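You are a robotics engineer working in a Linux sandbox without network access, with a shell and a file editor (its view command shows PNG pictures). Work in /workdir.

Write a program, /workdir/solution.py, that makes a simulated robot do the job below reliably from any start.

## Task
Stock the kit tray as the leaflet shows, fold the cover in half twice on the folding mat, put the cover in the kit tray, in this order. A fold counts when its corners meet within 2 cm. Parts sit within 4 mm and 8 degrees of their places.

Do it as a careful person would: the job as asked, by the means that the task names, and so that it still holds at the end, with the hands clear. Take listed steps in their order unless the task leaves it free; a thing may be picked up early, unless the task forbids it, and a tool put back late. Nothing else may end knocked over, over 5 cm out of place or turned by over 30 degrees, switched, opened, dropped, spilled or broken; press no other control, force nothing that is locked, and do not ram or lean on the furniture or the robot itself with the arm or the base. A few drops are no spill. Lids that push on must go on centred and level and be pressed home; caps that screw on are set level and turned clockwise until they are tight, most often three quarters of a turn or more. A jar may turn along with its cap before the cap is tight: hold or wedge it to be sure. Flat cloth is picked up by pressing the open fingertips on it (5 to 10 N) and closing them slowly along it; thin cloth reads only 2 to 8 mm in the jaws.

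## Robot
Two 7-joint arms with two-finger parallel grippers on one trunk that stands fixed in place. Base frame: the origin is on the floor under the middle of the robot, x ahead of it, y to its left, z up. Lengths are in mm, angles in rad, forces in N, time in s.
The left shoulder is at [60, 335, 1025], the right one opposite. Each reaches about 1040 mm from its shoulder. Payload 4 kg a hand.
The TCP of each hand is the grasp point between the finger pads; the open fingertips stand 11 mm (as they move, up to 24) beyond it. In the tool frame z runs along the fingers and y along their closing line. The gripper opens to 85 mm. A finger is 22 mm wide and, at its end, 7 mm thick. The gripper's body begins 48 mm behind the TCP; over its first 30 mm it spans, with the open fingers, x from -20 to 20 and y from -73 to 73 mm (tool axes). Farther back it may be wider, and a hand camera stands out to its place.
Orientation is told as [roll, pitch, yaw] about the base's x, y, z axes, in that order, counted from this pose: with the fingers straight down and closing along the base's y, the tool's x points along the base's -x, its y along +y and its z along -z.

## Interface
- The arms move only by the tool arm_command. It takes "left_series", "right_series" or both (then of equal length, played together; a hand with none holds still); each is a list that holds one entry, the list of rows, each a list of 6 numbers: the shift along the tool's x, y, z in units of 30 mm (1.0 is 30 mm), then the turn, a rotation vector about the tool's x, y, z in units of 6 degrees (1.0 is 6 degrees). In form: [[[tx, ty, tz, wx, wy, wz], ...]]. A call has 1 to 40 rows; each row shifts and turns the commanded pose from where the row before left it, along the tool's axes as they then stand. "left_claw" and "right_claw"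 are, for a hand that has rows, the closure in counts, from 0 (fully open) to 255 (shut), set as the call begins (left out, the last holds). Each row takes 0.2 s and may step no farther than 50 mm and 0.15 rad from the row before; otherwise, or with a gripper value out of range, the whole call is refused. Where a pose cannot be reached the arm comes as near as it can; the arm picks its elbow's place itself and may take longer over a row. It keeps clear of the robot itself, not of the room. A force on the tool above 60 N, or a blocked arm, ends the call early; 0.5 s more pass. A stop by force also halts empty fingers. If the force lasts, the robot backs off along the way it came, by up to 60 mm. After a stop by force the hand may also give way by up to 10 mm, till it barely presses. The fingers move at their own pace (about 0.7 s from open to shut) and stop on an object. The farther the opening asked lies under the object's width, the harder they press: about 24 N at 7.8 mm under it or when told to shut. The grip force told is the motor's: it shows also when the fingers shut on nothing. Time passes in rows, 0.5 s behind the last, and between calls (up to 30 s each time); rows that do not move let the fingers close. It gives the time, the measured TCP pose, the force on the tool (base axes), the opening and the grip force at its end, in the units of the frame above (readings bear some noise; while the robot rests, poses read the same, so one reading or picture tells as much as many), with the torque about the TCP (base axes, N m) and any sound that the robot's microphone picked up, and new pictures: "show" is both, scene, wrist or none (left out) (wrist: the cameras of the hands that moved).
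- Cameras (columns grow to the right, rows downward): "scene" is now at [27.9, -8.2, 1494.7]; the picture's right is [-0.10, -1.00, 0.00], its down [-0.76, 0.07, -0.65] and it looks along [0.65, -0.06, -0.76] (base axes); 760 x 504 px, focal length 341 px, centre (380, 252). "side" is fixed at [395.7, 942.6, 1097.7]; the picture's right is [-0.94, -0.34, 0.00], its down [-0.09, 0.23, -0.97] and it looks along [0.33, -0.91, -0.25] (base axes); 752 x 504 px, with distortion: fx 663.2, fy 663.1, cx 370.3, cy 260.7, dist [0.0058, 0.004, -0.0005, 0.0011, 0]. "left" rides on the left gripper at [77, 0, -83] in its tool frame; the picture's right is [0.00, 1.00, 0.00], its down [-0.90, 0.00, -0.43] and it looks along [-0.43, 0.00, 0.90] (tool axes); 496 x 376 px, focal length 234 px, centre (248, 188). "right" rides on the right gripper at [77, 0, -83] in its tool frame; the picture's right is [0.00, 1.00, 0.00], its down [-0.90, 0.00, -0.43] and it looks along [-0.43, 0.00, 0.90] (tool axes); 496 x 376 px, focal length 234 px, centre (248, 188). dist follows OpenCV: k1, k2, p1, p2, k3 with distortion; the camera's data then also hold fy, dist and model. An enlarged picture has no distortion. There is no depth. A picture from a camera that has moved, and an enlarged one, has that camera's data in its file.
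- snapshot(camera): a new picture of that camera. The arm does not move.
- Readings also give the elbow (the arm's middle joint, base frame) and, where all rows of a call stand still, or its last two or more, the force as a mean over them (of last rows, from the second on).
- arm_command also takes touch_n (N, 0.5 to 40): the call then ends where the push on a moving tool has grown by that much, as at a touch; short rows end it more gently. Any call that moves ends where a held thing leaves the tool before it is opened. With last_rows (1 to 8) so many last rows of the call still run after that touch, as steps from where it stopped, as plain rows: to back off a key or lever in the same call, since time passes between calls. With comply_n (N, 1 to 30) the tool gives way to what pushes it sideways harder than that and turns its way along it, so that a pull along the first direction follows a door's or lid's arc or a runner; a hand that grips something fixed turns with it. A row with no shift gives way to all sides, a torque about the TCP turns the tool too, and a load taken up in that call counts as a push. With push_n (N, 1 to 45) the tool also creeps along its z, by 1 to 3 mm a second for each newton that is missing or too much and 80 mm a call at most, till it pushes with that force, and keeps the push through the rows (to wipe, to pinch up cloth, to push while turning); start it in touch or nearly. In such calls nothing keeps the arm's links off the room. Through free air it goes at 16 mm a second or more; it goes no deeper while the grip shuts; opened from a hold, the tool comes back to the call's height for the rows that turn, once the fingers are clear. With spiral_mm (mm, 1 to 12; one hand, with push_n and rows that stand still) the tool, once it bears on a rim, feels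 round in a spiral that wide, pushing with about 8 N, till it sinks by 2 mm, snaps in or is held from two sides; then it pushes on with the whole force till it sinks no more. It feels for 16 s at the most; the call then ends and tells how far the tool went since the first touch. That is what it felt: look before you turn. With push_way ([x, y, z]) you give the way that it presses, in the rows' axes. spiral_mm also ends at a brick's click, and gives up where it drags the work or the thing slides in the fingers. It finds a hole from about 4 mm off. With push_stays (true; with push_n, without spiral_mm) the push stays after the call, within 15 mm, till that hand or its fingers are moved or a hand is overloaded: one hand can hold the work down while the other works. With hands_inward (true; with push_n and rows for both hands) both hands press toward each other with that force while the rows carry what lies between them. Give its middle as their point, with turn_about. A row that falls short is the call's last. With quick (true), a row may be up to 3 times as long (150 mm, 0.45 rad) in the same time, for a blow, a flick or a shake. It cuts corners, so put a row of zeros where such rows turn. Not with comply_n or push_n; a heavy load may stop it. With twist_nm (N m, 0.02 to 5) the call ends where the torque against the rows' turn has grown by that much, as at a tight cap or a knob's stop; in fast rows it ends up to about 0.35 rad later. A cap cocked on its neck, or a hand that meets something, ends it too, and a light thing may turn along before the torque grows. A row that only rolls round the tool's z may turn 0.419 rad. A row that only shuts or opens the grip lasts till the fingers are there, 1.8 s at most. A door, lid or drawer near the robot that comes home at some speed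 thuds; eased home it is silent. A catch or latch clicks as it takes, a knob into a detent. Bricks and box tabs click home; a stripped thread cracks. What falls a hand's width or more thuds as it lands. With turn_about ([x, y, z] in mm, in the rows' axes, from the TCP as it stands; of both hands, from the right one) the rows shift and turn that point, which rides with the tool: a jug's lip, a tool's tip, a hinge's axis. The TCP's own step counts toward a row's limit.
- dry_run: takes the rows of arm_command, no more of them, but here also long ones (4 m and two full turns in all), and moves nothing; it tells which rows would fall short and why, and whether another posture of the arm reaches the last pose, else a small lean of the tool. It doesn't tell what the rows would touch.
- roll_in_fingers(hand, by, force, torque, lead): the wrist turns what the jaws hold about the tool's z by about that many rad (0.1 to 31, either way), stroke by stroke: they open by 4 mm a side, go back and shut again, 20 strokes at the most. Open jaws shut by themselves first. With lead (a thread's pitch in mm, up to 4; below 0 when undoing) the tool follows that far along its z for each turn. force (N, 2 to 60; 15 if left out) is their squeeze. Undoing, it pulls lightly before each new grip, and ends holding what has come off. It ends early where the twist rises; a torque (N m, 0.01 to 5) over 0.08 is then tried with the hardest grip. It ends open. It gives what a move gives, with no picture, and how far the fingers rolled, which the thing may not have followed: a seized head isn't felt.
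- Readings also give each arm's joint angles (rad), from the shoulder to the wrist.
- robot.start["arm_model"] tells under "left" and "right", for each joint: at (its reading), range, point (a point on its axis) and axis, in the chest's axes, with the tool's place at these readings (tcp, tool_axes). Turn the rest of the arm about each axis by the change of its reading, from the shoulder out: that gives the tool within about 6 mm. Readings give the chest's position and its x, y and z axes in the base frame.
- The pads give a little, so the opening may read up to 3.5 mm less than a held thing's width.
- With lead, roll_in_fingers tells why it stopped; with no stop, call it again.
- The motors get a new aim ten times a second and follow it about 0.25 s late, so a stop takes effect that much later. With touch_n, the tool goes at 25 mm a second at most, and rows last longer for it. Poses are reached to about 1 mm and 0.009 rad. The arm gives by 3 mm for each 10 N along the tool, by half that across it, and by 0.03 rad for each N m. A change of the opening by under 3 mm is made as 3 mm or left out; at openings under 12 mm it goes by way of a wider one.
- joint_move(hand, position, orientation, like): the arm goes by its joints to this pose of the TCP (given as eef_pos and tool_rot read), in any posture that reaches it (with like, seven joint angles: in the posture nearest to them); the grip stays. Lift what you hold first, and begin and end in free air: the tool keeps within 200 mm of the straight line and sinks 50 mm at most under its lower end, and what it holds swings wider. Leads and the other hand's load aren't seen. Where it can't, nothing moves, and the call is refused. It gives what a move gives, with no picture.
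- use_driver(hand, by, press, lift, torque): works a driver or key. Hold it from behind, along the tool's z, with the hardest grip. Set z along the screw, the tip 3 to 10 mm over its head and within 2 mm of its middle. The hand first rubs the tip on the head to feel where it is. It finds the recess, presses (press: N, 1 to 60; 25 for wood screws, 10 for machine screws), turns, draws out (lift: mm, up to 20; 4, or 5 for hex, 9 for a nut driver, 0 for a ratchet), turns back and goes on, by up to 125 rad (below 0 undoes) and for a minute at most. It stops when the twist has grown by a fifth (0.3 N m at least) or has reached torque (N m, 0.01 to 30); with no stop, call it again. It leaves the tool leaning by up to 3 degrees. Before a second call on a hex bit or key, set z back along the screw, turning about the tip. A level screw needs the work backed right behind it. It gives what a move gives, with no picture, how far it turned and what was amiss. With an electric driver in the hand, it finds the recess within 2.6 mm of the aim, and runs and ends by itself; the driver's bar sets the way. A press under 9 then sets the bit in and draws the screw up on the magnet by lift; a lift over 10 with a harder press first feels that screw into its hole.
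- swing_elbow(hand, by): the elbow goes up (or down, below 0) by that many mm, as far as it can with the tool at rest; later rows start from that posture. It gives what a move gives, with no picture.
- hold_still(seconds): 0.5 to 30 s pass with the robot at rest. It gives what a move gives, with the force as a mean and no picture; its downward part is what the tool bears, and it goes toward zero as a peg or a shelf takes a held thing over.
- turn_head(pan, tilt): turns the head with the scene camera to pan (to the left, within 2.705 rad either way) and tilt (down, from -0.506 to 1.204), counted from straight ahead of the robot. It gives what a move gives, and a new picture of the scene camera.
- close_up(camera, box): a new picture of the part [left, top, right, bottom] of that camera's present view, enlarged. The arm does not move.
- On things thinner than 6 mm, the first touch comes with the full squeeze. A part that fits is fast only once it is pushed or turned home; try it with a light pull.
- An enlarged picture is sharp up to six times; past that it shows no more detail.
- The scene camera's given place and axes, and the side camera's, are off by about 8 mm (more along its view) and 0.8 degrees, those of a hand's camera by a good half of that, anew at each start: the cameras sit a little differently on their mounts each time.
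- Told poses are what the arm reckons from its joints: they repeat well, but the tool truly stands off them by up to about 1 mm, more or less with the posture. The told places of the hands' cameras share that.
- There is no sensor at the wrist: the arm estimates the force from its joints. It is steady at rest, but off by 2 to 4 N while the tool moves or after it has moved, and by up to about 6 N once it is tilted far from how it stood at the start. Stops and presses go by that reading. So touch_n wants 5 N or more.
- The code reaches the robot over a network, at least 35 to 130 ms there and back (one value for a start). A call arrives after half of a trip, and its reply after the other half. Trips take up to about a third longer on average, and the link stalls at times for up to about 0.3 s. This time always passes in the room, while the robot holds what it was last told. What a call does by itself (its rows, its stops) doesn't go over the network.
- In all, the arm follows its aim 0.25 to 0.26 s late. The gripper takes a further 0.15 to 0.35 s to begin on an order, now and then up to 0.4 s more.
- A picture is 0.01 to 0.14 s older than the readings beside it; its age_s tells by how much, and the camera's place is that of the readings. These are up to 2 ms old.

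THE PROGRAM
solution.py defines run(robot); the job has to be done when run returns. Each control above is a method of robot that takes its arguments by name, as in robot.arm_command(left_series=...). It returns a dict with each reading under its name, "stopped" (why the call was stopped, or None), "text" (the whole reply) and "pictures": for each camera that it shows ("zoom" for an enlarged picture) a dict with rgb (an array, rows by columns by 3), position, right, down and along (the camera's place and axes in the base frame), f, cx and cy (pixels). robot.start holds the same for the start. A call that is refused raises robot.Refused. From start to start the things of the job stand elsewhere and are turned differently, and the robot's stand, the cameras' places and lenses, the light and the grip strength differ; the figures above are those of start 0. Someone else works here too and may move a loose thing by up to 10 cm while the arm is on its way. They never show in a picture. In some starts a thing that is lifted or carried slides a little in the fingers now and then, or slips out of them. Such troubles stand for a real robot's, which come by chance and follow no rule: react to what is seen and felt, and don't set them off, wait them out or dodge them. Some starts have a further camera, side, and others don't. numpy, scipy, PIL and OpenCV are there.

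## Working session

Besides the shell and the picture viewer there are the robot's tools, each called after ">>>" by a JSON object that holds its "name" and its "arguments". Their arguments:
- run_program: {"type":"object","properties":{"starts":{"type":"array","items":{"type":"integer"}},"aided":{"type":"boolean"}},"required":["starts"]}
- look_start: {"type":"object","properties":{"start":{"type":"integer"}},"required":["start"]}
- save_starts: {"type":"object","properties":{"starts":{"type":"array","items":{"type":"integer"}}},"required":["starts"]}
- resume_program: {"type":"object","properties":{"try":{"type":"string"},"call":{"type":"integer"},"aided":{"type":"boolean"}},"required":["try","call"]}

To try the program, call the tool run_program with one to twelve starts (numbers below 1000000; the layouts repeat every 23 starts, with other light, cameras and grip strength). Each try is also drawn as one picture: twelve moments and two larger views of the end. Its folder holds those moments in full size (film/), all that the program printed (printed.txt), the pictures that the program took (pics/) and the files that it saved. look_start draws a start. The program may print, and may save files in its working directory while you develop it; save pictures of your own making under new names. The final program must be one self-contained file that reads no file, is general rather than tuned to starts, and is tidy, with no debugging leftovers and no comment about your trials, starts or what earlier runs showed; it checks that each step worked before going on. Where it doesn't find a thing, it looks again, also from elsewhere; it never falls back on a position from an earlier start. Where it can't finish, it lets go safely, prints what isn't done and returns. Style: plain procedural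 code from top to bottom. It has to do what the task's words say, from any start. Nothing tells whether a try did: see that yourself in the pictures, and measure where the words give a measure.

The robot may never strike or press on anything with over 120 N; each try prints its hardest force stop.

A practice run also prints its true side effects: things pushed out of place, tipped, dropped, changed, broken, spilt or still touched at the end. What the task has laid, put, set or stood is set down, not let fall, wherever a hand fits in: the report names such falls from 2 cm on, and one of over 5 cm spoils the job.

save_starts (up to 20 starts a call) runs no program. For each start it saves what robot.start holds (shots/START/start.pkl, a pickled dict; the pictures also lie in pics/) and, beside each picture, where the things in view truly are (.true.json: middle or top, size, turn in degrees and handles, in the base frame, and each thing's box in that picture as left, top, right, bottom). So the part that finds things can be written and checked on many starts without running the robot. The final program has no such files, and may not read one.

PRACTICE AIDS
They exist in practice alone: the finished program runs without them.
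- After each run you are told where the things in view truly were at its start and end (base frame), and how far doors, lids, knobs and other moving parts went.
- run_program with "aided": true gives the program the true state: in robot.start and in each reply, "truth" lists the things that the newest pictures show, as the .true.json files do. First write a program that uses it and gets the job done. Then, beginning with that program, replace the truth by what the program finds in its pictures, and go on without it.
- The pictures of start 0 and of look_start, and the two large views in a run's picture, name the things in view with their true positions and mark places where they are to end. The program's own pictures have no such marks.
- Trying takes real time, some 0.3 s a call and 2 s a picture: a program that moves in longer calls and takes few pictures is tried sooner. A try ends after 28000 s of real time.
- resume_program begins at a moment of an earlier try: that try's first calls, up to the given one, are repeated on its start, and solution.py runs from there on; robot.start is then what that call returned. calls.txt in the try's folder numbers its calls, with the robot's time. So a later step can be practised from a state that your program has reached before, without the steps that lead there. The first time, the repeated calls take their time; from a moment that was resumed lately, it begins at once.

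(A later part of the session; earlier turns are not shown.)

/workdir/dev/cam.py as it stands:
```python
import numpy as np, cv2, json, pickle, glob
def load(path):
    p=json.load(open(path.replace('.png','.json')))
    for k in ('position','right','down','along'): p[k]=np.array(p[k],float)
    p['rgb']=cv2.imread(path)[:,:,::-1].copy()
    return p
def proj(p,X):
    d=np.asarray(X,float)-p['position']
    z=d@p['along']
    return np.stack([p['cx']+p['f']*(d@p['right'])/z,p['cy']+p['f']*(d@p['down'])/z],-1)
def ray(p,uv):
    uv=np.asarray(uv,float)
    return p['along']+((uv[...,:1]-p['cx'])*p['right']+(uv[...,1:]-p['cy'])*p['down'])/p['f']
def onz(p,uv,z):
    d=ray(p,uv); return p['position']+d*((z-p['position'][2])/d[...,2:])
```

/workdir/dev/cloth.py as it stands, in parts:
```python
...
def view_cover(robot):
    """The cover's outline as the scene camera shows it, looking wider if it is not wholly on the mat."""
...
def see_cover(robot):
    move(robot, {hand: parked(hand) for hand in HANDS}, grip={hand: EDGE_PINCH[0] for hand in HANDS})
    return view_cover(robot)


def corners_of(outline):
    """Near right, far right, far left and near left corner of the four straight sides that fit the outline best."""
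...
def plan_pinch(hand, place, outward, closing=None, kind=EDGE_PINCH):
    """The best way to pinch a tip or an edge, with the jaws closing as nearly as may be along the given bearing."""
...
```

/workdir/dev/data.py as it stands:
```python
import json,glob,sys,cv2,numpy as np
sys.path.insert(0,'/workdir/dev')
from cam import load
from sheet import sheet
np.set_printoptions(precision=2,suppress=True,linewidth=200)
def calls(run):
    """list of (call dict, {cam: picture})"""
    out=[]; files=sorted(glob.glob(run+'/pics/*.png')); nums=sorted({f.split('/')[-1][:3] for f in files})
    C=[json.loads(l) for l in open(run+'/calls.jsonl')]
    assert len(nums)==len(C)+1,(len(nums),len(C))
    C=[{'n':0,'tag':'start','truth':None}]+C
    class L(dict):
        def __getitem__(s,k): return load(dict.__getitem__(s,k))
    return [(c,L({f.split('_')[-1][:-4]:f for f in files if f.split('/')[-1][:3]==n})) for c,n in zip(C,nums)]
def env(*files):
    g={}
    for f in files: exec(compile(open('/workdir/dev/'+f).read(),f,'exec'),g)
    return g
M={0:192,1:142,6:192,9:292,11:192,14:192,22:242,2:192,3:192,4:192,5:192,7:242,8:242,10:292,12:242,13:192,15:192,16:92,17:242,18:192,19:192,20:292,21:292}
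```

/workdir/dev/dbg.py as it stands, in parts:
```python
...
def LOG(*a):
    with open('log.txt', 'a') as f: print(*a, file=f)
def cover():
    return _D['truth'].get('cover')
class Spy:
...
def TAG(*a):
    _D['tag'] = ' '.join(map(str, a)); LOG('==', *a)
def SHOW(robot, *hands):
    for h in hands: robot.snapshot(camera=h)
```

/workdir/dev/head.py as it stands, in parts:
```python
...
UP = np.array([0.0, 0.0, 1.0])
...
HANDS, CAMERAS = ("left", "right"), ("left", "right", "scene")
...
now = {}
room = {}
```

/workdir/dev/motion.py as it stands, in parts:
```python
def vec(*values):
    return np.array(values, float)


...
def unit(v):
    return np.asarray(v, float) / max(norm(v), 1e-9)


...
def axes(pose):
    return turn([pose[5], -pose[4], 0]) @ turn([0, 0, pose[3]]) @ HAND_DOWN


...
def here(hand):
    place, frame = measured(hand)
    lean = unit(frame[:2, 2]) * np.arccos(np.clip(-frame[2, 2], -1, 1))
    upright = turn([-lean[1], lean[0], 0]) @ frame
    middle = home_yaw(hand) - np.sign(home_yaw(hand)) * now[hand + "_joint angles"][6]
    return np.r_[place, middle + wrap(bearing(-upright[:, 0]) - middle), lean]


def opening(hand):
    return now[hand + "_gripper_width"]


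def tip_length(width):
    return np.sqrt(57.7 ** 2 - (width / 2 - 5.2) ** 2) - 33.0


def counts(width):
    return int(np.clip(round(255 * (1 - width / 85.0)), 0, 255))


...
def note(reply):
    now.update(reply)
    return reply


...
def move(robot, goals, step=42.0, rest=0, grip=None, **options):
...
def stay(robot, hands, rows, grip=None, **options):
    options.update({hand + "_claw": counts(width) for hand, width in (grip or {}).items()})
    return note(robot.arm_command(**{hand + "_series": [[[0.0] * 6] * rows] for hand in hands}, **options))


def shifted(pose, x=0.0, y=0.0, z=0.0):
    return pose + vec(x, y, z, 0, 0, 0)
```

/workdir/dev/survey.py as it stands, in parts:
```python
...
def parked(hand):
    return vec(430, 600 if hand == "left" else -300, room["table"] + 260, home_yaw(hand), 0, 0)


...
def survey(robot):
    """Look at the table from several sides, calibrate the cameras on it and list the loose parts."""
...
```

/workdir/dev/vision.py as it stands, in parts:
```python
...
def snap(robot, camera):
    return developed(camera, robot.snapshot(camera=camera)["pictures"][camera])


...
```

```bash
cd /workdir; cat dev/stock.py dev/exp4.py; cat dev/t_pick.py dev/lg.sh dev/cl.sh
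```

```text
def hand_points(pose, width):
    """Points on the outside of the fingers, the wrist and the hand camera."""
    tip, half = tip_length(width), width / 2
    knuckle = np.clip(half + 35, 64, 73)
    points = [(x, half + y, z) for z in np.arange(tip, tip - 38, -6) for x in (-11, 0, 11) for y in (0, 4, 7.5)]
    points += [(x, half + 13.5, z) for z in np.arange(tip - 6, tip - 38, -6) for x in (-8, 0, 8)]
    points += [(a * x, y, z) for z in (tip - 39, -35, -48, -78) for a in (-1, 0, 1)
               for x, y in ((20, half + 2), (20, half + 18), (14, min(knuckle, half + 34 - z - 25)))]
    points += [(x, -y, z) for x, y, z in points]
    points += [(*radius * heading(angle), z) for z, radius in ((-80, 38), (-115, 40), (-150, 47), (-200, 47), (-310, 52))
               for angle in np.arange(0, 6.2, 0.4)]
    points += [(x, y, z) for x in (60, 80, 98) for y in (-16, 0, 16) for z in (-60, -105)]
    return pose[:3] + np.array(points) @ axes(pose).T


def gap_to(points, kind, frame, foot=0.0):
    width, height, _ = PARTS[kind]
    if kind == "box":
        beside = outside(frame, vec(width, BOX_LENGTH), points)
    else:
        beside = np.linalg.norm(points[:, :2] - frame[:2], axis=1) - width / 2
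    return np.maximum(beside, points[:, 2] - room["table"] - foot - height).min()


def clearance(pose, width, others):
    """The least gap between the hand and the wall, the table, the tray, its kit and the other parts."""
    points = hand_points(pose, width)
    beside = (np.abs(base_to_local(room["tray"], points)[:, None] - TRAY_BLOCKS[:, :2]) - TRAY_BLOCKS[:, 2:4]).max(-1)
    gaps = [np.maximum(beside, points[:, 2:] - room["table"] - TRAY_BLOCKS[:, 4]).min(),
            points[:, 1].min() - room["wall"], points[:, 2].min() - room["table"] + 3]
    gaps += [gap_to(points, kind, place_in_tray(y), TRAY_FLOOR + foot) for kind, y, foot in room["stocked"]]
    return min(gaps + [gap_to(points, *part) for part in others])


def place_in_tray(y):
    return np.r_[local_to_base(room["tray"], (PEG_ROW, y)), room["tray"][2] + np.pi / 2]


def grasp_pose(kind, place, foot, yaw, lean, width):
    """The pose whose fingertips hold a part that stands on this level."""
    height = PARTS[kind][2] + tip_length(width) * np.cos(lean) + 5 * abs(lean)
    return np.r_[place[:2], foot + height, yaw, -lean * heading(yaw)]


def plan_grasp(kind, frame, others, near):
    """Yaw, lean, width across the jaws and opening of the best grasp: clear, upright and near the given yaw."""
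    if kind == "box":
        ways = [(wrap(frame[2], np.pi / 2) - quarter * np.pi / 2) for quarter in range(5)]
        ways = [(yaw, BOX_LENGTH if abs(np.cos(yaw - frame[2])) > 0.5 else PARTS[kind][0]) for yaw in ways]
    else:
        ways = [(yaw, PARTS[kind][0]) for yaw in -np.pi / 12 * np.arange(2, 21)]
    best = (np.inf, None)
    for lean in (0, 0.1, -0.1, 0.2, -0.2, 0.3, 0.45, 0.6):
        for (yaw, width), spare in ((way, spare) for way in ways if -5.4 < way[0] < -0.1 for spare in (18, 10)):
            cost = 25 * abs(lean) + abs(yaw - near) - 0.2 * spare + 12 * (width == BOX_LENGTH)
            pose, jaws = grasp_pose(kind, frame, room["table"], yaw, lean, width), min(width + spare, 85)
            if cost < best[0] and within_reach("right", shifted(pose, z=70)):
                cost += 2 * max(7 - clearance(pose, jaws, others), 0)
                best = min(best, (cost, (yaw, lean, width, jaws)), key=lambda entry: entry[0])
    return best[1]


def placing_yaw(kind, y, foot, lean):
    width, floor = PARTS[kind][0], room["table"] + TRAY_FLOOR + foot
    yaws = room["tray"][2] - (vec(np.pi) if kind == "box" else np.arange(0.6, 5.3, 0.05))
    return max(yaws, key=lambda yaw: min(clearance(grasp_pose(kind, place_in_tray(y), floor, yaw, lean, width), width + 7,
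                                                   room["parts"]), 5) - 0.4 * abs(yaw + 2.3))


def check_tray(robot, yaw):
    """Measure the tray with the hand turned as it will be when placing, so that the camera's error cancels."""
    pose = over_tray(*(vec(-50, 0) + 50 * heading(yaw)), 160, yaw, 0.3)
    if not move(robot, {"right": pose}, rest=2, grip={"right": 85}):
        return False
    tray = fit_rim([snap(robot, "right")], room["tray"], TRAY_SIZE, room["table"] + TRAY_RIM, True)
    LOG('tray', room["tray"], tray)
    if tray is not None:
        room["tray"] = tray
    return tray is not None


def spot_part(picture, kind, frame, radius):
    """The part's frame if the picture shows it within this distance of where it is expected."""
    level = room["table"] + PARTS[kind][1]
    if kind == "box":
        found = find_box([picture], level)
    else:
        grid = lattice(frame[:2] - 50, frame[:2] + 50, 2.0)
        scores = round_scores(picture, kind, grid, level) * (np.linalg.norm(grid - frame[:2], axis=-1) < radius)
        hole = hole_in(picture, at_level(grid[peak(scores)], level)) if scores.max() > 0.25 else None
        found = None if hole is None else np.r_[hole[0][:2], 0]
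    return found if found is not None and norm(found[:2] - frame[:2]) < radius else None


def rise(robot, height):
    """Go straight up, and only then back from the wall and from the limit of the arm's reach."""
    pose = here("right")
    top = shifted(pose, z=max(room["table"] + height - pose[2], 0))
    top = shifted(top, x=0 if within_reach("right", top) else -25, y=max(0, room["wall"] + 100 - pose[1]))
    return move(robot, {"right": [shifted(pose, z=min(70, top[2] - pose[2])), top]})


def approach(robot, pose, jaws):
    """Bring the open hand to 70 mm over a grasp; it turns only where it is well clear of the wall."""
    high = shifted(pose, y=max(0, room["wall"] + 150 - pose[1]), z=110)
    return move(robot, {"right": [shifted(high, x=0 if within_reach("right", high) else -25), shifted(pose, z=70)]},
                rest=2, grip={"right": jaws})


def close_on(robot, pose, width, jaws):
    move(robot, {"right": pose}, step=10, touch_n=8)
    if now["stopped"]:
        return False
    stay(robot, ["right"], 4, grip={"right": 0})
    if abs(opening("right") - width) < 6:
        return True
    stay(robot, ["right"], 3, grip={"right": jaws})
    return False


def pick_part(robot, part, yaw, lean, width, jaws):
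    """Grip a part that stands on the table, looking twice on the way down in case it has been moved."""
    kind, frame = part
    top = room["table"] + PARTS[kind][1]
    if not approach(robot, grasp_pose(kind, frame, room["table"], yaw, lean, width), jaws):
        return False
    for radius in (10, 5):
        found = spot_part(snap(robot, "right"), kind, frame, radius)
        LOG('spot', found)
        if found is None:
            return False
        yaw += wrap(found[2] - frame[2], np.pi)
        frame, pose = found, grasp_pose(kind, found, room["table"], yaw, lean, width)
        if radius == 10:
            move(robot, {"right": shifted(pose, z=top + 10 + tip_length(jaws) - pose[2])}, rest=2)
    if not close_on(robot, pose, width, jaws):
        return False
    room["parts"] = [other for other in room["parts"] if other is not part]
    place, tool = measured("right")
    room["held"] = dict(kind=kind, width=width, lean=lean, top=tool.T @ (at_level(frame, top) - place), hole=None,
                        axes=tool.T @ turn(UP * (here("right")[3] + np.pi / 2 * (width != BOX_LENGTH))))
    check_hold(robot)
    return True


def check_hold(robot):
    """Measure where the held part's top is in the tool's axes; False if the part is gone or askew."""
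    held = room["held"]
    if abs(opening("right") - held["width"]) > 6:
        return False
    place, tool = measured("right")
    top, lie, picture = place + tool @ held["top"], tool @ held["axes"], snap(robot, "right")
    if held["kind"] == "box":
        outline = red_outline(picture)
        if outline is None:
            return False
        fit = least_squares(lambda s: box_misses(picture, outline, top + tool @ s[:3], turn(tool[:, 1] * s[3]) @ lie),
                            np.zeros(4), loss="soft_l1", x_scale=[1, 1, 1, 0.03])
        LOG('hold box', held["top"], fit.x, np.percentile(np.abs(fit.fun), 80))
        held["top"] = held["top"] + fit.x[:3]
        return abs(fit.x[3]) < 0.12
    picture = zoom_on(robot, "right", picture, top + lattice((-22, -22), (23, 23), 44) @ lie[:, :2].T)
    hole = hole_in(picture, top, 12, lie)
    if hole is None:
        LOG('hold none')
        return False
    held["hole"] = held["hole"] or hole[1:]
    scale, squeeze = held["hole"][0] / hole[1], hole[2] / hole[1] * held["hole"][0] / held["hole"][1]
    LOG('hold', held["top"], 'level', tool.T @ (hole[0] - place), 'scale %.3f squeeze %.3f' % (scale, squeeze), np.array(hole[1:]))
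    if norm(hole[0] - top) > 1 or abs(scale - 1) > 0.02:
        top = picture["position"] + (hole[0] - picture["position"]) * scale
    else:
        top = hole[0]
    held["top"] = tool.T @ (top - place)
    return abs(squeeze - 1) < 0.1


def holding_at(place, foot, yaw):
    """The pose that puts the held part's foot on this level over the place."""
    held = room["held"]
    pose = np.r_[place[:2], foot + PARTS[held["kind"]][1], yaw, -held["lean"] * heading(yaw)]
    pose[:3] -= axes(pose) @ held["top"]
    return pose


def carry_to(robot, place, yaw):
    """Carry the held part over the place, no higher than it takes to clear what stands on the way."""
    start, turned = here("right"), here("right")[3]
    way = np.linspace(start[:2], place[:2], 20)
    things = [(frame, PARTS[kind][1]) for kind, frame in room["parts"]]
    things += [(place_in_tray(y), TRAY_FLOOR + foot + PARTS[kind][1]) for kind, y, foot in room["stocked"]]
    tops = [top for frame, top in things if np.linalg.norm(way - frame[:2], axis=1).min() < 80]
    foot = room["table"] + max(tops + [PEG_TOP]) + 9
    origin = start[:3] + axes(start) @ room["held"]["top"]
    route = [holding_at(origin, foot, turned), holding_at(place, foot, yaw)]
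    if start[1] < room["wall"] + 130:
        route.insert(1, holding_at(vec(origin[0], room["wall"] + 130), foot, turned))
    return move(robot, {"right": route}, step=28, rest=1)


def let_go(robot):
    stay(robot, ["right"], 3, grip={"right": min(opening("right") + 6.5, 85)})
    room["held"] = None
    rise(robot, 140)


def set_down(robot):
    """Stand the held part on a free spot beside the tray."""
    def merit(spot, yaw):
        pose = holding_at(spot, room["table"], yaw)
        space = min([norm(spot - frame[:2]) for _, frame in room["parts"]] + [110])
        return (space / 5 + min(clearance(pose, room["held"]["width"] + 8, room["parts"]), 12) * 2 - abs(yaw - here("right")[3])
                - norm(spot - here("right")[:2]) / 60 - 100 * (not within_reach("right", shifted(pose, z=70))))

    spots = local_to_base(room["tray"], [(-225, y) for y in range(-160, 240, 30)] + [(x, 215) for x in (-160, -120)])
    spot, yaw = max(((spot, yaw) for spot in spots for yaw in -np.pi / 4 * np.arange(1, 7)), key=lambda option: merit(*option))
    if carry_to(robot, spot, yaw) and move(robot, {"right": holding_at(spot, room["table"] + 25, yaw)}):
        move(robot, {"right": holding_at(spot, room["table"] - 8, yaw)}, step=4, touch_n=6)
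    let_go(robot)


def seat_part(robot, y, foot, yaw):
    """Carry the held part to its place in the tray and slide it home. True if it got there."""
    place, floor = place_in_tray(y), room["table"] + TRAY_FLOOR + foot
    entry = room["table"] + (TRAY_RIM if room["held"]["kind"] == "box" else PEG_TOP)
    if not (carry_to(robot, place, yaw) and check_hold(robot)):
        return False
    picture, level = snap(robot, "right"), room["table"] + TRAY_RIM
    marks = rim_points(picture, room["tray"], TRAY_SIZE, level, 12, True)
    LOG('rim', len(marks), np.median(rim_misses(picture, marks, room["tray"], TRAY_SIZE, level)) if len(marks) else None)
    seat = holding_at(place, floor, yaw)
    if not move(robot, {"right": holding_at(place, entry + 4, yaw)}, step=20, rest=1):
        return False
    move(robot, {"right": shifted(seat, z=-6)}, step=5, touch_n=7)
    if here("right")[2] > seat[2] + 5:
        stay(robot, ["right"], 3, push_n=10, spiral_mm=5, push_way=(axes(seat).T @ -UP).tolist())
    LOG('seated', here("right") - seat)
    return here("right")[2] < seat[2] + 5


def stock_part(robot, kind, y, foot):
    near = placing_yaw(kind, y, foot, 0)
    plans = [(part, plan_grasp(*part, [other for other in room["parts"] if other is not part], near))
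             for part in room["parts"] if part[0] == kind]
    plans = sorted(((part, plan) for part, plan in plans if plan is not None), key=lambda entry: abs(entry[1][1]))
    if not plans:
        return False
    part, plan = plans[0]
    LOG('plan', part, np.array(plan))
    if not (check_tray(robot, placing_yaw(kind, y, foot, plan[1])) and pick_part(robot, part, *plan)):
        return False
    return plan[2] != BOX_LENGTH and seat_part(robot, y, foot, placing_yaw(kind, y, foot, plan[1]))


def stock_tray(robot):
    for kind, y, foot in KIT:
        for attempt in range(4):
            TAG(kind, y, foot, attempt)
            if stock_part(robot, kind, y, foot):
                let_go(robot)
                room["stocked"].append((kind, y, foot))
                break
            stay(robot, ["right"], 2)
            if room["held"] and opening("right") > 15:
                set_down(robot)
            room["held"] = None
            rise(robot, 150)
            look_again(robot, 300 - 50 * (attempt % 2))
        else:
            raise RuntimeError("the %s could not be put into the tray" % kind)


def begin(robot):
    note(robot.start)
    room.update(arm_model=robot.start["arm_model"], wall=-560.0, stocked=[], held=None,
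                error={camera: np.zeros(6) for camera in CAMERAS}, gain={camera: np.ones(3) for camera in CAMERAS})


def run(robot):
    robot = Spy(robot); begin(robot)
    try:
        survey(robot)
        LOG('ROOM', {k: v for k, v in room.items() if k not in ('arm_model', 'scene')})
        stock_tray(robot)
    except RuntimeError as e:
        print('not done', e)
        for k in range(2): snap(robot, 'scene')
# usage: t_pick.py cols scale run:n:cam ...
from data import *
F=[];L=[];cache={}
for a in sys.argv[3:]:
    r,ns,cam=a.split(':')
    if r not in cache: cache[r]={c['n']:(c,p) for c,p in calls('/workdir/runs/'+r)}
    lo,hi=(map(int,ns.split('-')) if '-' in ns else (int(ns),int(ns)))
    for n in range(lo,hi+1):
        if n in cache[r]:
            c,p=cache[r][n]
            for k in p:
                if k[0] in cam: F.append(dict.__getitem__(p,k)); L.append('%s #%d %s %s'%(r[9:],n,k[0],c['tag']))
print(len(F)); sheet(F,'/tmp/a.png',int(sys.argv[1]),float(sys.argv[2]),labels=L)
#!/bin/bash
grep -v '   cover' /workdir/runs/$1/log.txt | sed -E 's/ arm_c//; s/right_claw/c/; s/, /,/g; s/-?0\.0,/0,/g; s/ e-?[0-9]+//; s/  +/ /g' | cut -c1-${W:-190}
#!/bin/bash
# compact cloth log
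for r in /workdir/runs/$1_start${2:-*}; do echo "--- $(basename $r)"; awk '/^      cover/{c=$0; next} /^==/{if(c) print c; c=""; print; next} /^(quad|width|MODE|no reach|laid)|out of reach|held thing|blocked|above 60/{print} END{print c}' $r/log.txt | sed 's/np.float64//g; s/array//g; s/, /,/g; s/  */ /g' | cut -c1-150 | awk '/^==/{printf "\n"} {printf "%s ", $0}'; echo; done
```

```bash
cd /workdir; for s in 1 6 7; do echo ---- $s; sed -n '/== fold 2/,$p' runs/011_start$s/log.txt | sed -E 's/ arm_c//; s/, /,/g; s/-?0\.0,/0,/g; s/ e-?[0-9]+//; s/  +/ /g' | cut -c1-170 | head -34; done; grep -h MODE runs/011_*/log.txt
```

```text
---- 1
== fold 2
#128 196.1 14 left_claw=147 |l [803.9,305.2,855.8] r[0,0.12,3.12] F[-1.9,-0.4,0.7] w36.4
edge left [803.36 312.58] [802.36 314.58]
#130 197.5 3 |l [802.2,305.3,774.9] r[0,0.12,3.12] F[0.7,0.4,0.3] w36.4
#131 199.4 7 push_n=8.3 |l [803.3,305.2,767.9] r[0,0.12,3.11] F[-4.0,1.3,7.7] w36.7
 cover [[857,-85,753],[867,292,751],[873,314,746],[855,-91,762]] 0.49 762.0
#132 201.4 4 push_n=8.3 left_claw=255 |l [804.2,302.8,769.2] r[0,0.13,3.12] F[0,-3.4,8.5] w7.2
 cover [[856,-85,754],[867,298,751],[873,314,748],[854,-91,763]] 0.49 763.0
#134 206.1 20 |l [791.4,-29.5,798.6] r[0.14,0.3,3.14] F[-1.8,0.7,1.0] w6.8
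 cover [[855,-87,754],[792,6,765],[940,170,747],[855,-91,762]] 0.36 784.0
 cover [[855,-87,754],[792,6,764],[940,170,747],[855,-91,762]] 0.36 784.0
#136 207.5 4 |l [789.9,-56.3,784.2] r[0.18,0.33,-3.14] F[-1.3,0.9,1.4] w6.8
 cover [[853,-95,752],[792,-21,760],[945,142,747],[857,-92,761]] 0.34 782.0
laid [array([797.77,-60.53,761.42])]
#137 209.2 3 left_claw=183 |l [790,-56.0,783.8] r[0.18,0.33,-3.14] F[-0.6,1.0,2.3] w23.9
 cover [[854,-95,752],[792,-17,763],[945,142,747],[857,-93,761]] 0.35 781.0
#139 210.7 4 |l [789.6,-92.3,782.6] r[0.21,0.37,-3.13] F[-1.4,0.8,1.5] w23.9
 cover [[853,-95,752],[790,-20,760],[946,141,747],[857,-93,761]] 0.35 781.0
#141 211.7 2 |l [788.7,-91.0,857.1] r[0.23,0.38,-3.12] F[-1.0,0.5,1.8] w23.9
#142 216.9 19 left_claw=147 right_claw=147 |l [433.3,599.9,1000.2] r[0,0,3.14] F[-0.4,-0.1,1.6] w36.0 |r [429.2,-299.0,1002.5] r[0,0,3.14] F[-0.2,1.1,-0.1] w36.0 e-384
#143 close camera=scene box=[226,173,483,340]
quad [[688,-99],[836,-101],[960,239],[689,100]] [148.07 362.69 304.42 199.99] ragged 52.8
== stow
#144 220.3 13 right_claw=123 |r [771.1,-72.0,859.2] r[0,0.18,2.92] F[-0.6,1.1,0.7] w43.6
edge right [ 762.89 -100.35] [ 728.89 -106.35]
#146 222.3 3 |r [736.6,-80,774.4] r[0,0.19,2.92] F[1.5,1.0,0.5] w43.6
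#147 224.4 7 push_n=8.5 |r [738.2,-77.4,767.0] r[0,0.19,2.91] F[-0.8,2.1,7.4] w44.5
#148 228.0 4 push_n=8.5 right_claw=255 |r [739.1,-76.3,770.0] r[-0.01,0.19,2.91] F[-0.7,4.0,8.4] w4.3
 cover [[850,-105,753],[789,-26,760],[944,137,747],[852,-97,763]] 0.34 780.0
#150 232.3 15 |r [765.2,51.8,1057.0] r[-0.35,0.37,2.84] F[0.1,3.0,0.0] w4.3
 cover [[786,12,987],[803,135,766],[925,132,750],[763,20,974]] 0.17 1053.0
 cover [[786,11,987],[803,135,766],[925,132,750],[763,20,975]] 0.17 1053.0
#152 239.5 31 |r [813.7,-466.8,811.7] r[0.03,0.16,-3.14] F[-1.3,1.0,1.3] w4.3
 cover [[847,-445,757],[769,-117,750],[907,-112,746],[845,-441,754]] 0.39 802.0
---- 6
== fold 2
#122 199.3 13 left_claw=147 |l [796.5,361.1,857.0] r[0,0.1,3.09] F[-1.4,1.1,-0.8] w36.0
edge left [797.04 370.41] [797.04 371.41]
#124 200.8 3 |l [797.2,363.0,773.0] r[0,0.1,3.09] F[-1.0,0.2,-0.3] w36.4
#125 202.8 7 push_n=7.7 |l [798.1,363.0,767.5] r[0,0.1,3.09] F[-3.2,0,7.9] w36.4
 cover [[861,371,750],[850,-44,743],[842,-36,761],[844,364,761]] 0.51 761.0
#126 204.8 4 push_n=7.7 left_claw=255 |l [800,361.6,771.8] r[0,0.11,3.09] F[-1.7,-0.1,8.3] w3.2
 cover [[861,371,750],[850,-44,743],[842,-36,761],[844,366,762]] 0.51 762.0
#128 209.7 21 |l [779.5,25.8,799.8] r[0.09,0.22,3.1] F[-1.5,0.3,1.4] w1.6
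 cover [[926,227,746],[850,-44,743],[846,-36,760],[819,11,746]] 0.37 778.0
 cover [[926,227,746],[850,-44,743],[845,-36,760],[818,11,745]] 0.37 777.0
#130 211.3 4 |l [778.2,-1.1,780.8] r[0.1,0.24,3.1] F[-0.4,1.6,0.9] w1.6
 cover [[929,200,746],[850,-44,743],[844,-38,760],[810,-5,745]] 0.35 781.0
laid [array([783.87, -3.7 ,757.14])]
#131 213.2 3 left_claw=183 |l [778.0,-1.2,780.7] r[0.1,0.24,3.1] F[-0.7,1.7,0.7] w23.6
 cover [[930,199,746],[850,-44,743],[844,-38,760],[810,-6,745]] 0.35 779.0
#133 214.7 4 |l [775.5,-35.9,780.1] r[0.13,0.27,3.11] F[-0.9,0.9,2.4] w23.6
 cover [[930,198,746],[850,-44,743],[844,-38,760],[810,-6,745]] 0.35 779.0
#135 215.8 2 |l [775.3,-35.5,857.2] r[0.13,0.29,3.12] F[-1.2,1.0,0.2] w23.6
#136 220.9 18 left_claw=147 right_claw=147 |l [432.7,600.2,999.1] r[0,0,-3.14] F[-2.3,0.6,1.2] w35.6 |r [430.7,-299.7,1000.5] r[0,0,3.14] F[1.5,-0.3,-0.3] w36.4 e-337
#137 close camera=scene box=[252,184,470,331]
quad [[673,-40],[810,-46],[960,304],[680,163]] [137.07 381.09 313.74 203.94] ragged 59.4
== stow
#138 224.5 13 right_claw=123 |r [750.9,-15.7,858.5] r[0,0.2,2.87] F[1.5,-1.7,1.3] w44.4
edge right [742.08 -43.22] [709.08 -45.22]
#140 226.0 3 |r [718.2,-19.4,773.9] r[0,0.2,2.87] F[0.9,-1.6,-0.1] w44.4
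#141 228.0 7 push_n=7.9 |r [718.6,-18.7,766.5] r[0.01,0.21,2.87] F[-1.8,-0.1,8.0] w44.8
#142 230.4 4 push_n=7.9 right_claw=255 |r [722.1,-20.8,770.4] r[0,0.21,2.87] F[2.6,-2.0,8.1] w3.2
 cover [[928,188,745],[851,-45,743],[843,-53,757],[806,-19,745]] 0.35 779.0
#144 234.3 15 |r [752.8,111.2,1066.3] r[-0.47,0.38,2.78] F[0.4,0.1,0.9] w2.4
 cover [[882,189,745],[689,79,869],[814,63,971],[863,118,743]] 0.13 1061.0
 cover [[882,189,745],[680,80,872],[803,66,968],[863,118,743]] 0.14 1062.0
#146 241.7 33 |r [812.4,-421.1,813.3] r[0.02,0.14,3.14] F[-1.2,1.1,-0.6] w2.4
 cover [[788,-34,745],[806,-312,745],[856,-399,745],[854,-85,744]] 0.34 804.0
---- 7
== fold 2
#103 165.9 13 left_claw=159 |l [793.1,393.9,857.2] r[0,0.08,3.13] F[0.7,-1.7,0.9] w31.9
edge left [792.79 415.65] [792.79 417.65]
#105 167.3 3 |l [792.8,396.7,772.1] r[0,0.08,3.12] F[0.7,2.0,0.3] w31.9
#106 169.3 7 push_n=8.3 |l [793.7,397.0,768.2] r[0,0.08,3.12] F[-0.9,0,8.2] w31.9
 cover [[858,4,748],[854,417,756],[850,413,750],[853,23,759]] 0.5 759.0
#107 172.1 4 push_n=8.3 left_claw=255 |l [794.9,394.0,769.5] r[0,0.08,3.12] F[-0.4,-2.9,8.4] w2.5
 cover [[858,4,748],[850,417,757],[832,417,764],[853,23,759]] 0.49 764.0
#109 177.2 18 |l [786.7,77.5,798.0] r[0.06,0.18,3.13] F[-0.2,1.9,3.3] w2.1
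 cover [[858,4,748],[901,302,743],[836,81,797],[853,23,759]] 0.36 797.0
#111 178.6 4 |l [786.9,51.5,779.0] r[0.07,0.21,3.14] F[1.7,1.3,1.4] w2.1
 cover [[858,4,748],[903,278,743],[836,47,781],[853,23,759]] 0.34 783.0
laid [array([791.88, 49.68,755.12])]
#112 181.2 3 left_claw=183 |l [786.9,51.5,778.6] r[0.08,0.21,3.14] F[-0.1,0.4,1.8] w23.9
 cover [[858,4,748],[903,278,743],[838,31,765],[853,23,759]] 0.34 783.0
#114 182.8 5 |l [787.0,6.4,780.2] r[0.1,0.24,3.14] F[-0.1,-0.8,0.8] w23.9
 cover [[858,4,748],[903,278,743],[838,29,762],[853,23,759]] 0.34 783.0
#116 183.9 2 |l [784.3,6.2,855.5] r[0.13,0.28,3.14] F[-0.2,0,0.3] w23.9
#117 188.7 17 left_claw=147 right_claw=147 |l [429.7,598.4,1000.0] r[0,0,-3.14] F[0.3,-0.1,2.0] w35.9 |r [430.3,-300.5,999.0] r[0,0,-3.14] F[-2.2,0.8,0.6] w35.5 e-356
#118 close camera=scene box=[261,179,475,327]
quad [[702,0],[853,1],[872,315],[677,211]] [151.04 314.22 220.94 212.42] ragged 29.9
== stow
#119 192.5 14 right_claw=123 |r [778.9,28.3,857.6] r[0,0.32,-3.13] F[-3.4,-0.2,0.7] w44.8
edge right [778.43 1.06] [752.43 -19.94]
#121 193.9 3 |r [750.7,7.8,773.4] r[0,0.32,-3.13] F[-0.4,2.0,1.7] w44.8
#122 195.8 7 push_n=9.7 |r [751.3,10.6,766.8] r[-0.01,0.32,-3.13] F[-4.8,3.8,9.0] w45.2
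#123 198.0 4 push_n=9.7 right_claw=255 |r [754.0,8.3,769.6] r[0,0.33,-3.12] F[-1.9,2.5,9.7] w1.5
 cover [[859,2,746],[900,276,743],[841,25,761],[856,17,758]] 0.33 781.0
#125 202.3 14 |r [748.6,132.2,1038.2] r[-0.34,0.47,3.08] F[-2.7,1.4,-1.2] w1.5
 cover [[671,106,841],[884,250,743],[883,105,743],[756,104,920]] 0.19 1025.0
 cover [[670,97,842],[884,250,743],[883,105,743],[756,104,919]] 0.19 1025.0
#127 209.0 30 |r [812.5,-360.6,813.4] r[0.01,0.14,3.14] F[-2.2,1.2,-1.5] w1.5
 cover [[801,-253,745],[731,76,746],[937,7,741],[790,-287,767]] 0.4 805.0
#128 210.7 5 |r [813.1,-383.4,781.1] r[0.01,0.12,-3.14] F[-0.8,-0.1,0.6] w1.5
MODE (32, 21, 0.6) (60, 36)
MODE (36, 9, 0.6) (44, 28)
MODE (36, 9, 0.6) (44, 28)
MODE (36, 9, 0.6) (60, 36)
MODE (32, 21, 0.6) (60, 36)
MODE (36, 9, 0.6) (44, 28)
MODE (32, 21, 0.6) (44, 28)
MODE (32, 21, 0.6) (44, 28)
```

```bash
cd /workdir/dev; python t_pick.py 4 0.8 011_start1:127-143:lz 011_start7:102-118:lz
```

```text
14
```

View /tmp/a.png

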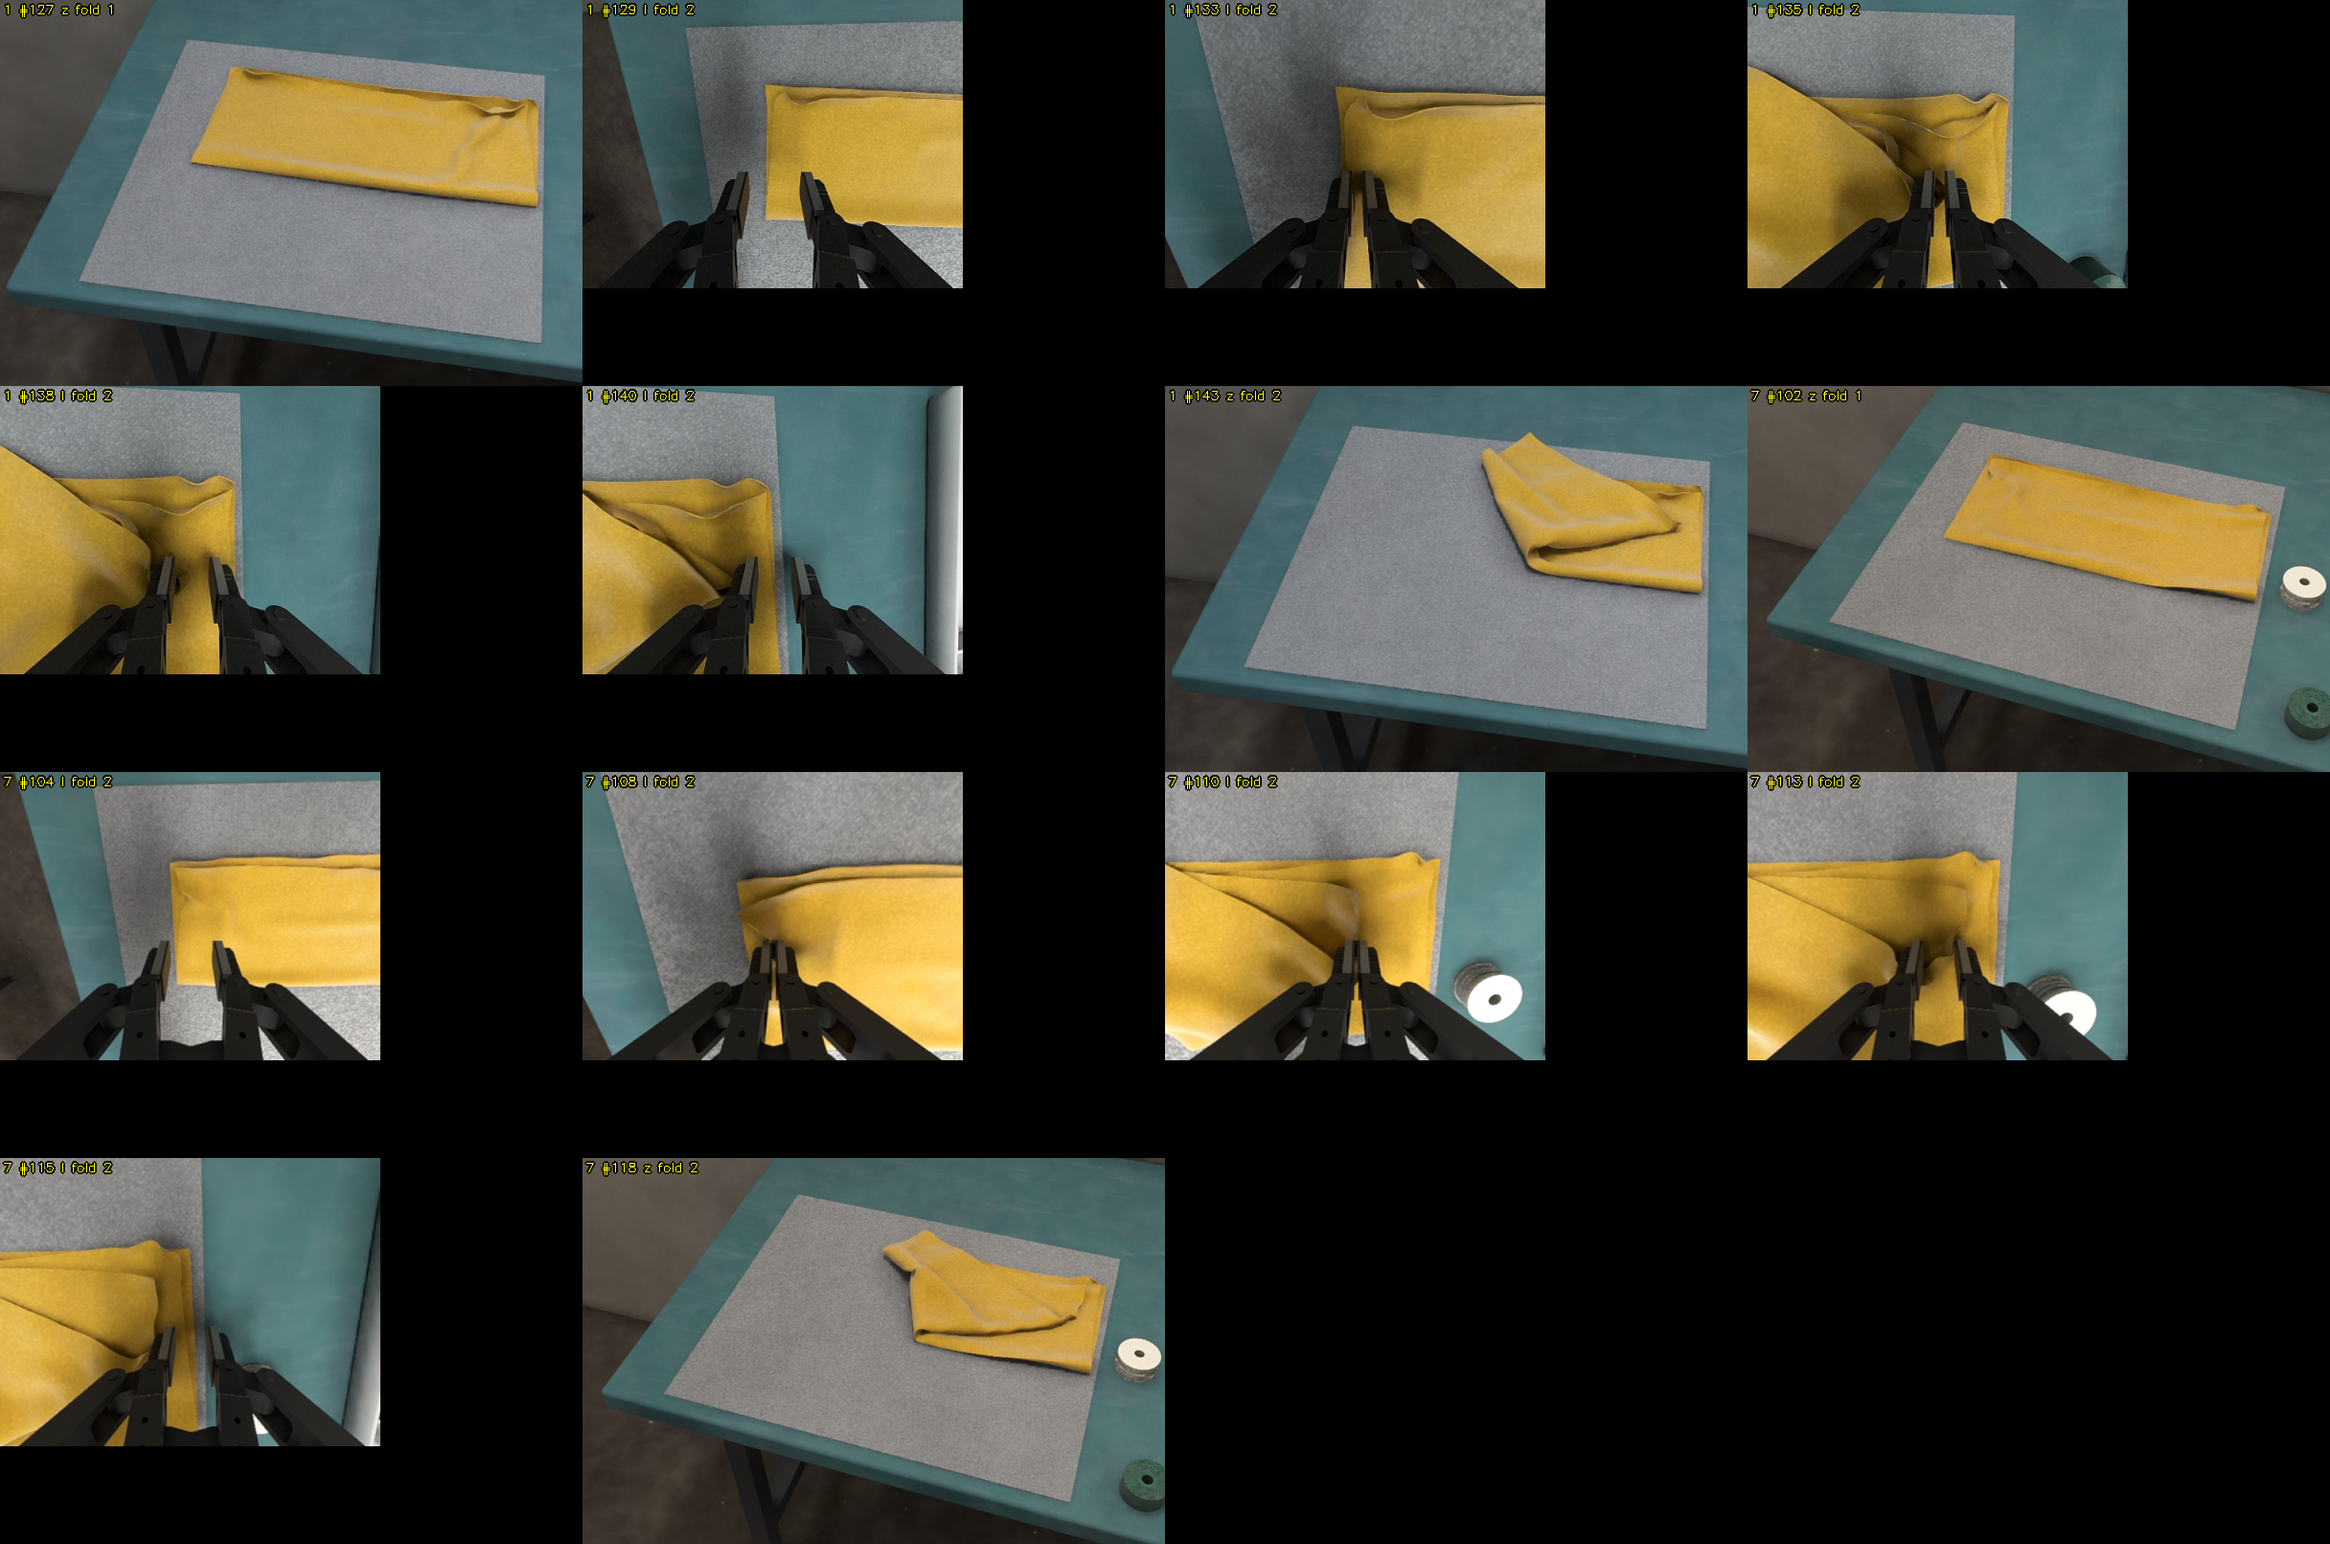

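```bash
cd /workdir; grep -A3 '^ROOM' runs/011_start7/log.txt | head -5 | cut -c1-900; ls runs/011_start7 shots | head -30; cat dev/mk.sh; sed -n 100,104p runs/011_start7/calls.txt | cut -c1-200; head -3 runs/011_start7/calls.txt | cut -c1-200; cat dev/data.py dev/sheet.py; python - <<E
import json
l=[json.loads(x) for x in open('/workdir/runs/011_start7/calls.jsonl')]
print([t for t in l[-1]['truth'] if t['name']=='cover'])
E
```

```text
ROOM {'wall': -617.0, 'stocked': [], 'held': None, 'error': {'left': array([ 0.  , -1.46, -7.93, 10.72, -8.05,  4.47]), 'right': array([-1.81,  1.02, -5.82, -5.51, -2.49,  4.27]), 'scene': array([-4.06,  1.18,  1.02, -7.81, -5.23, -6.63])}, 'gain': {'left': array([0.99, 1.  , 1.01]), 'right': array([1.01, 1.  , 1.01]), 'scene': array([0.98, 1.  , 1.03])}, 'mat': array([717.86, 240.75,  -0.  ]), 'tray': array([ 776.04, -299.08,   -0.  ]), 'table': np.float64(740.195858284704), 'parts': [('coil', array([546., -82.,   0.])), ('reel', array([ 558., -190.,    0.])), ('coil', array([ 546., -570.,    0.])), ('reel', array([730., -54.,   0.])), ('spool', array([ 622., -536.,    0.])), ('box', array([ 523.17, -432.94,    1.7 ]))]}
MODE (32, 21, 0.6) (44, 28)
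== spread 0
#18 26.3 arm_c 5 left_claw=147 right_claw=147 |l [429.8, 599.9, 1000.6] r[-0.0, 0.0, -3.14] F[-0.6, -0.3, 1.0] w36.5 e389 |r [430.0, -300.2, 999.2] r[-0.0, 0.0, -3.14] F[-1.6, 1.8, 1.4] w36.9 e-354
runs/011_start7:
calls.jsonl
calls.txt
film
film.png
log.txt
pics
printed.txt
solution.py

shots:
0
1
10
11
12
13
14
15
16
17
18
19
2
20
21
22
23
24
3
#!/bin/bash
cd /workdir; cat "$@" > solution.py; python3 -m py_compile solution.py; date
100 157.8 s arm_command
101 162.4 s arm_command
102 162.5 s close_up
103 165.9 s arm_command
104 166.0 s snapshot
1 1.6 s turn_head
2 5.0 s arm_command
3 5.1 s snapshot
import json,glob,sys,cv2,numpy as np
sys.path.insert(0,'/workdir/dev')
from cam import load
from sheet import sheet
np.set_printoptions(precision=2,suppress=True,linewidth=200)
def calls(run):
    """list of (call dict, {cam: picture})"""
    out=[]; files=sorted(glob.glob(run+'/pics/*.png')); nums=sorted({f.split('/')[-1][:3] for f in files})
    C=[json.loads(l) for l in open(run+'/calls.jsonl')]
    assert len(nums)==len(C)+1,(len(nums),len(C))
    C=[{'n':0,'tag':'start','truth':None}]+C
    class L(dict):
        def __getitem__(s,k): return load(dict.__getitem__(s,k))
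    return [(c,L({f.split('_')[-1][:-4]:f for f in files if f.split('/')[-1][:3]==n})) for c,n in zip(C,nums)]
def env(*files):
    g={}
    for f in files: exec(compile(open('/workdir/dev/'+f).read(),f,'exec'),g)
    return g
M={0:192,1:142,6:192,9:292,11:192,14:192,22:242,2:192,3:192,4:192,5:192,7:242,8:242,10:292,12:242,13:192,15:192,16:92,17:242,18:192,19:192,20:292,21:292}
import sys,numpy as np,cv2
def sheet(files,out,cols=3,scale=1.0,crop=None,labels=None):
    ims=[]
    for i,f in enumerate(files):
        im=cv2.imread(f) if isinstance(f,str) else f
        if crop: im=im[crop[1]:crop[3],crop[0]:crop[2]]
        im=cv2.resize(im,None,fx=scale,fy=scale,interpolation=cv2.INTER_CUBIC if scale>1 else cv2.INTER_AREA)
        lab=labels[i] if labels else (f[-32:] if isinstance(f,str) else str(i))
        im=im.copy()
        cv2.putText(im,str(lab),(3,14),0,0.45,(0,0,0),3);cv2.putText(im,str(lab),(3,14),0,0.45,(0,255,255),1)
        ims.append(im)
    h=max(i.shape[0] for i in ims);w=max(i.shape[1] for i in ims)
    rows=(len(ims)+cols-1)//cols
    S=np.zeros((rows*h,cols*w,3),np.uint8)
    for i,im in enumerate(ims): S[i//cols*h:i//cols*h+im.shape[0],i%cols*w:i%cols*w+im.shape[1]]=im
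    cv2.imwrite(out,S)
if __name__=='__main__':
    sheet(sys.argv[4:],sys.argv[1],int(sys.argv[2]),float(sys.argv[3]))
[{'name': 'cover', 'centre': [810.0, -180.0, 757.0], 'corners': [[711.0, 34.0, 745.0], [785.0, -396.0, 760.0], [824.0, -394.0, 761.0], [941.0, -26.0, 741.0]], 'top_z': 782.0, 'own_corners': [[804.0, -272.0, 745.0], [725.0, 39.0, 746.0], [941.0, -26.0, 741.0], [791.0, -315.0, 764.0]], 'lies_open': 0.41}]
```

```bash
cd /workdir; cat > dev/mkr.py <<'E'
# usage: mkr.py RUN expfile  -> solution.py for resume_program, with the room of that run
import sys,pickle,re,subprocess,numpy as np
run,exp=sys.argv[1:3]
line=[l for l in open('/workdir/runs/%s/log.txt'%run) if l.startswith('ROOM')][0][5:]
am=pickle.load(open('/workdir/shots/0/start.pkl','rb'))['arm_model']
def plain(v):
    if isinstance(v,dict): return {k:plain(x) for k,x in v.items()}
    return np.asarray(v).tolist()
src=''.join(open('/workdir/dev/'+f).read() for f in 'head.py motion.py dbg.py vision.py survey.py stock.py cloth.py'.split())
src+='''

def resumed(robot):
    array = np.array
    robot = Spy(robot); note(robot.start)
    room.update(%s); room['arm_model'] = %r
    LOG('ROOM', {k: v for k, v in room.items() if k not in ('arm_model', 'scene')})
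    stay(robot, HANDS, 1)
    room['scene'] = snap(robot, 'scene')
    return robot
'''%(line.strip(),plain(am))
src+=open('/workdir/dev/'+exp).read()
open('/workdir/solution.py','w').write(src); compile(src,'s','exec')
E
cat > dev/x1.py <<'E'

STROKE = 36
def jaws_view(robot, hand):
    p = dict(position=None)
    robot.close_up(camera=hand, box=[168, 150, 328, 290])

def trial(robot, hand, place, outward, jaws, inset, tilt=0.0, push=8, steps=1, follow=0.0):
    TAG('trial', hand, jaws, inset, tilt, push, steps, follow)
    plan = plan_pinch(hand, place, outward, kind=(jaws, inset))
    pose = plan['pose'].copy()
    tip = pose[:3] + tip_length(jaws) * axes(pose)[:, 2]
    pose[4:] -= tilt * outward
    pose[:3] = tip - tip_length(jaws) * axes(pose)[:, 2] + UP * tilt * jaws / 2
    move(robot, {hand: [shifted(pose, z=90), shifted(pose, z=30), shifted(pose, z=4 + jaws / 20)]}, grip={hand: jaws})
    press = dict(push_n=float(push + np.clip(now[hand + "_force"][2], -2, 4)), push_way=(axes(pose).T @ -UP).tolist())
    stay(robot, [hand], 7, **press)
    jaws_view(robot, hand)
    for k in range(1, steps + 1):
        row = np.r_[axes(pose).T @ np.r_[-outward * follow * jaws / 2 / steps, 0] / 30, 0, 0, 0].tolist()
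        zero = [0.0] * 6
        note(robot.arm_command(**{hand + '_series': [[row, zero] if steps > 1 else [zero] * 4], hand + '_claw': counts(jaws * (1 - k / steps))}, **press))
        if k == steps // 2: jaws_view(robot, hand)
    stay(robot, [hand], 2, **press)
    jaws_view(robot, hand)
    p = here(hand)
    move(robot, {hand: shifted(p, *(-outward * 10), 70)}, step=15, rest=1)
    LOG('LIFTED', opening(hand)); SHOW(robot, hand); LOG('   ', cover()['own_corners'])
    move(robot, {hand: shifted(p, *(outward * 5), 8)}, step=15)
    stay(robot, [hand], 3, grip={hand: 30})
    move(robot, {hand: shifted(p, z=90)}, rest=1)
    SHOW(robot, hand)

def run(robot):
    robot = resumed(robot)
    c = corners_of(view_cover(robot))
    LOG(c)
    at = lambda a, b, d: c[b] + unit(c[a] - c[b]) * d
    L, R = vec(0, 1), vec(0, -1)
    trial(robot, 'left', at(3, 2, 40), L, 50, 20, 0.08, 8, 5, 1.0)
    trial(robot, 'left', at(3, 2, 120), L, 60, 25, 0.0, 8, 1, 0)
    move(robot, {'left': parked('left')})
    trial(robot, 'right', at(0, 1, 40), R, 50, 20, 0.0, 12, 5, 1.0)
    trial(robot, 'right', at(0, 1, 120), R, 50, 45, 0.0, 20, 5, 0)
    see_cover(robot)
E
python dev/mkr.py 011_start7 x1.py
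```

```text
(no output)
```

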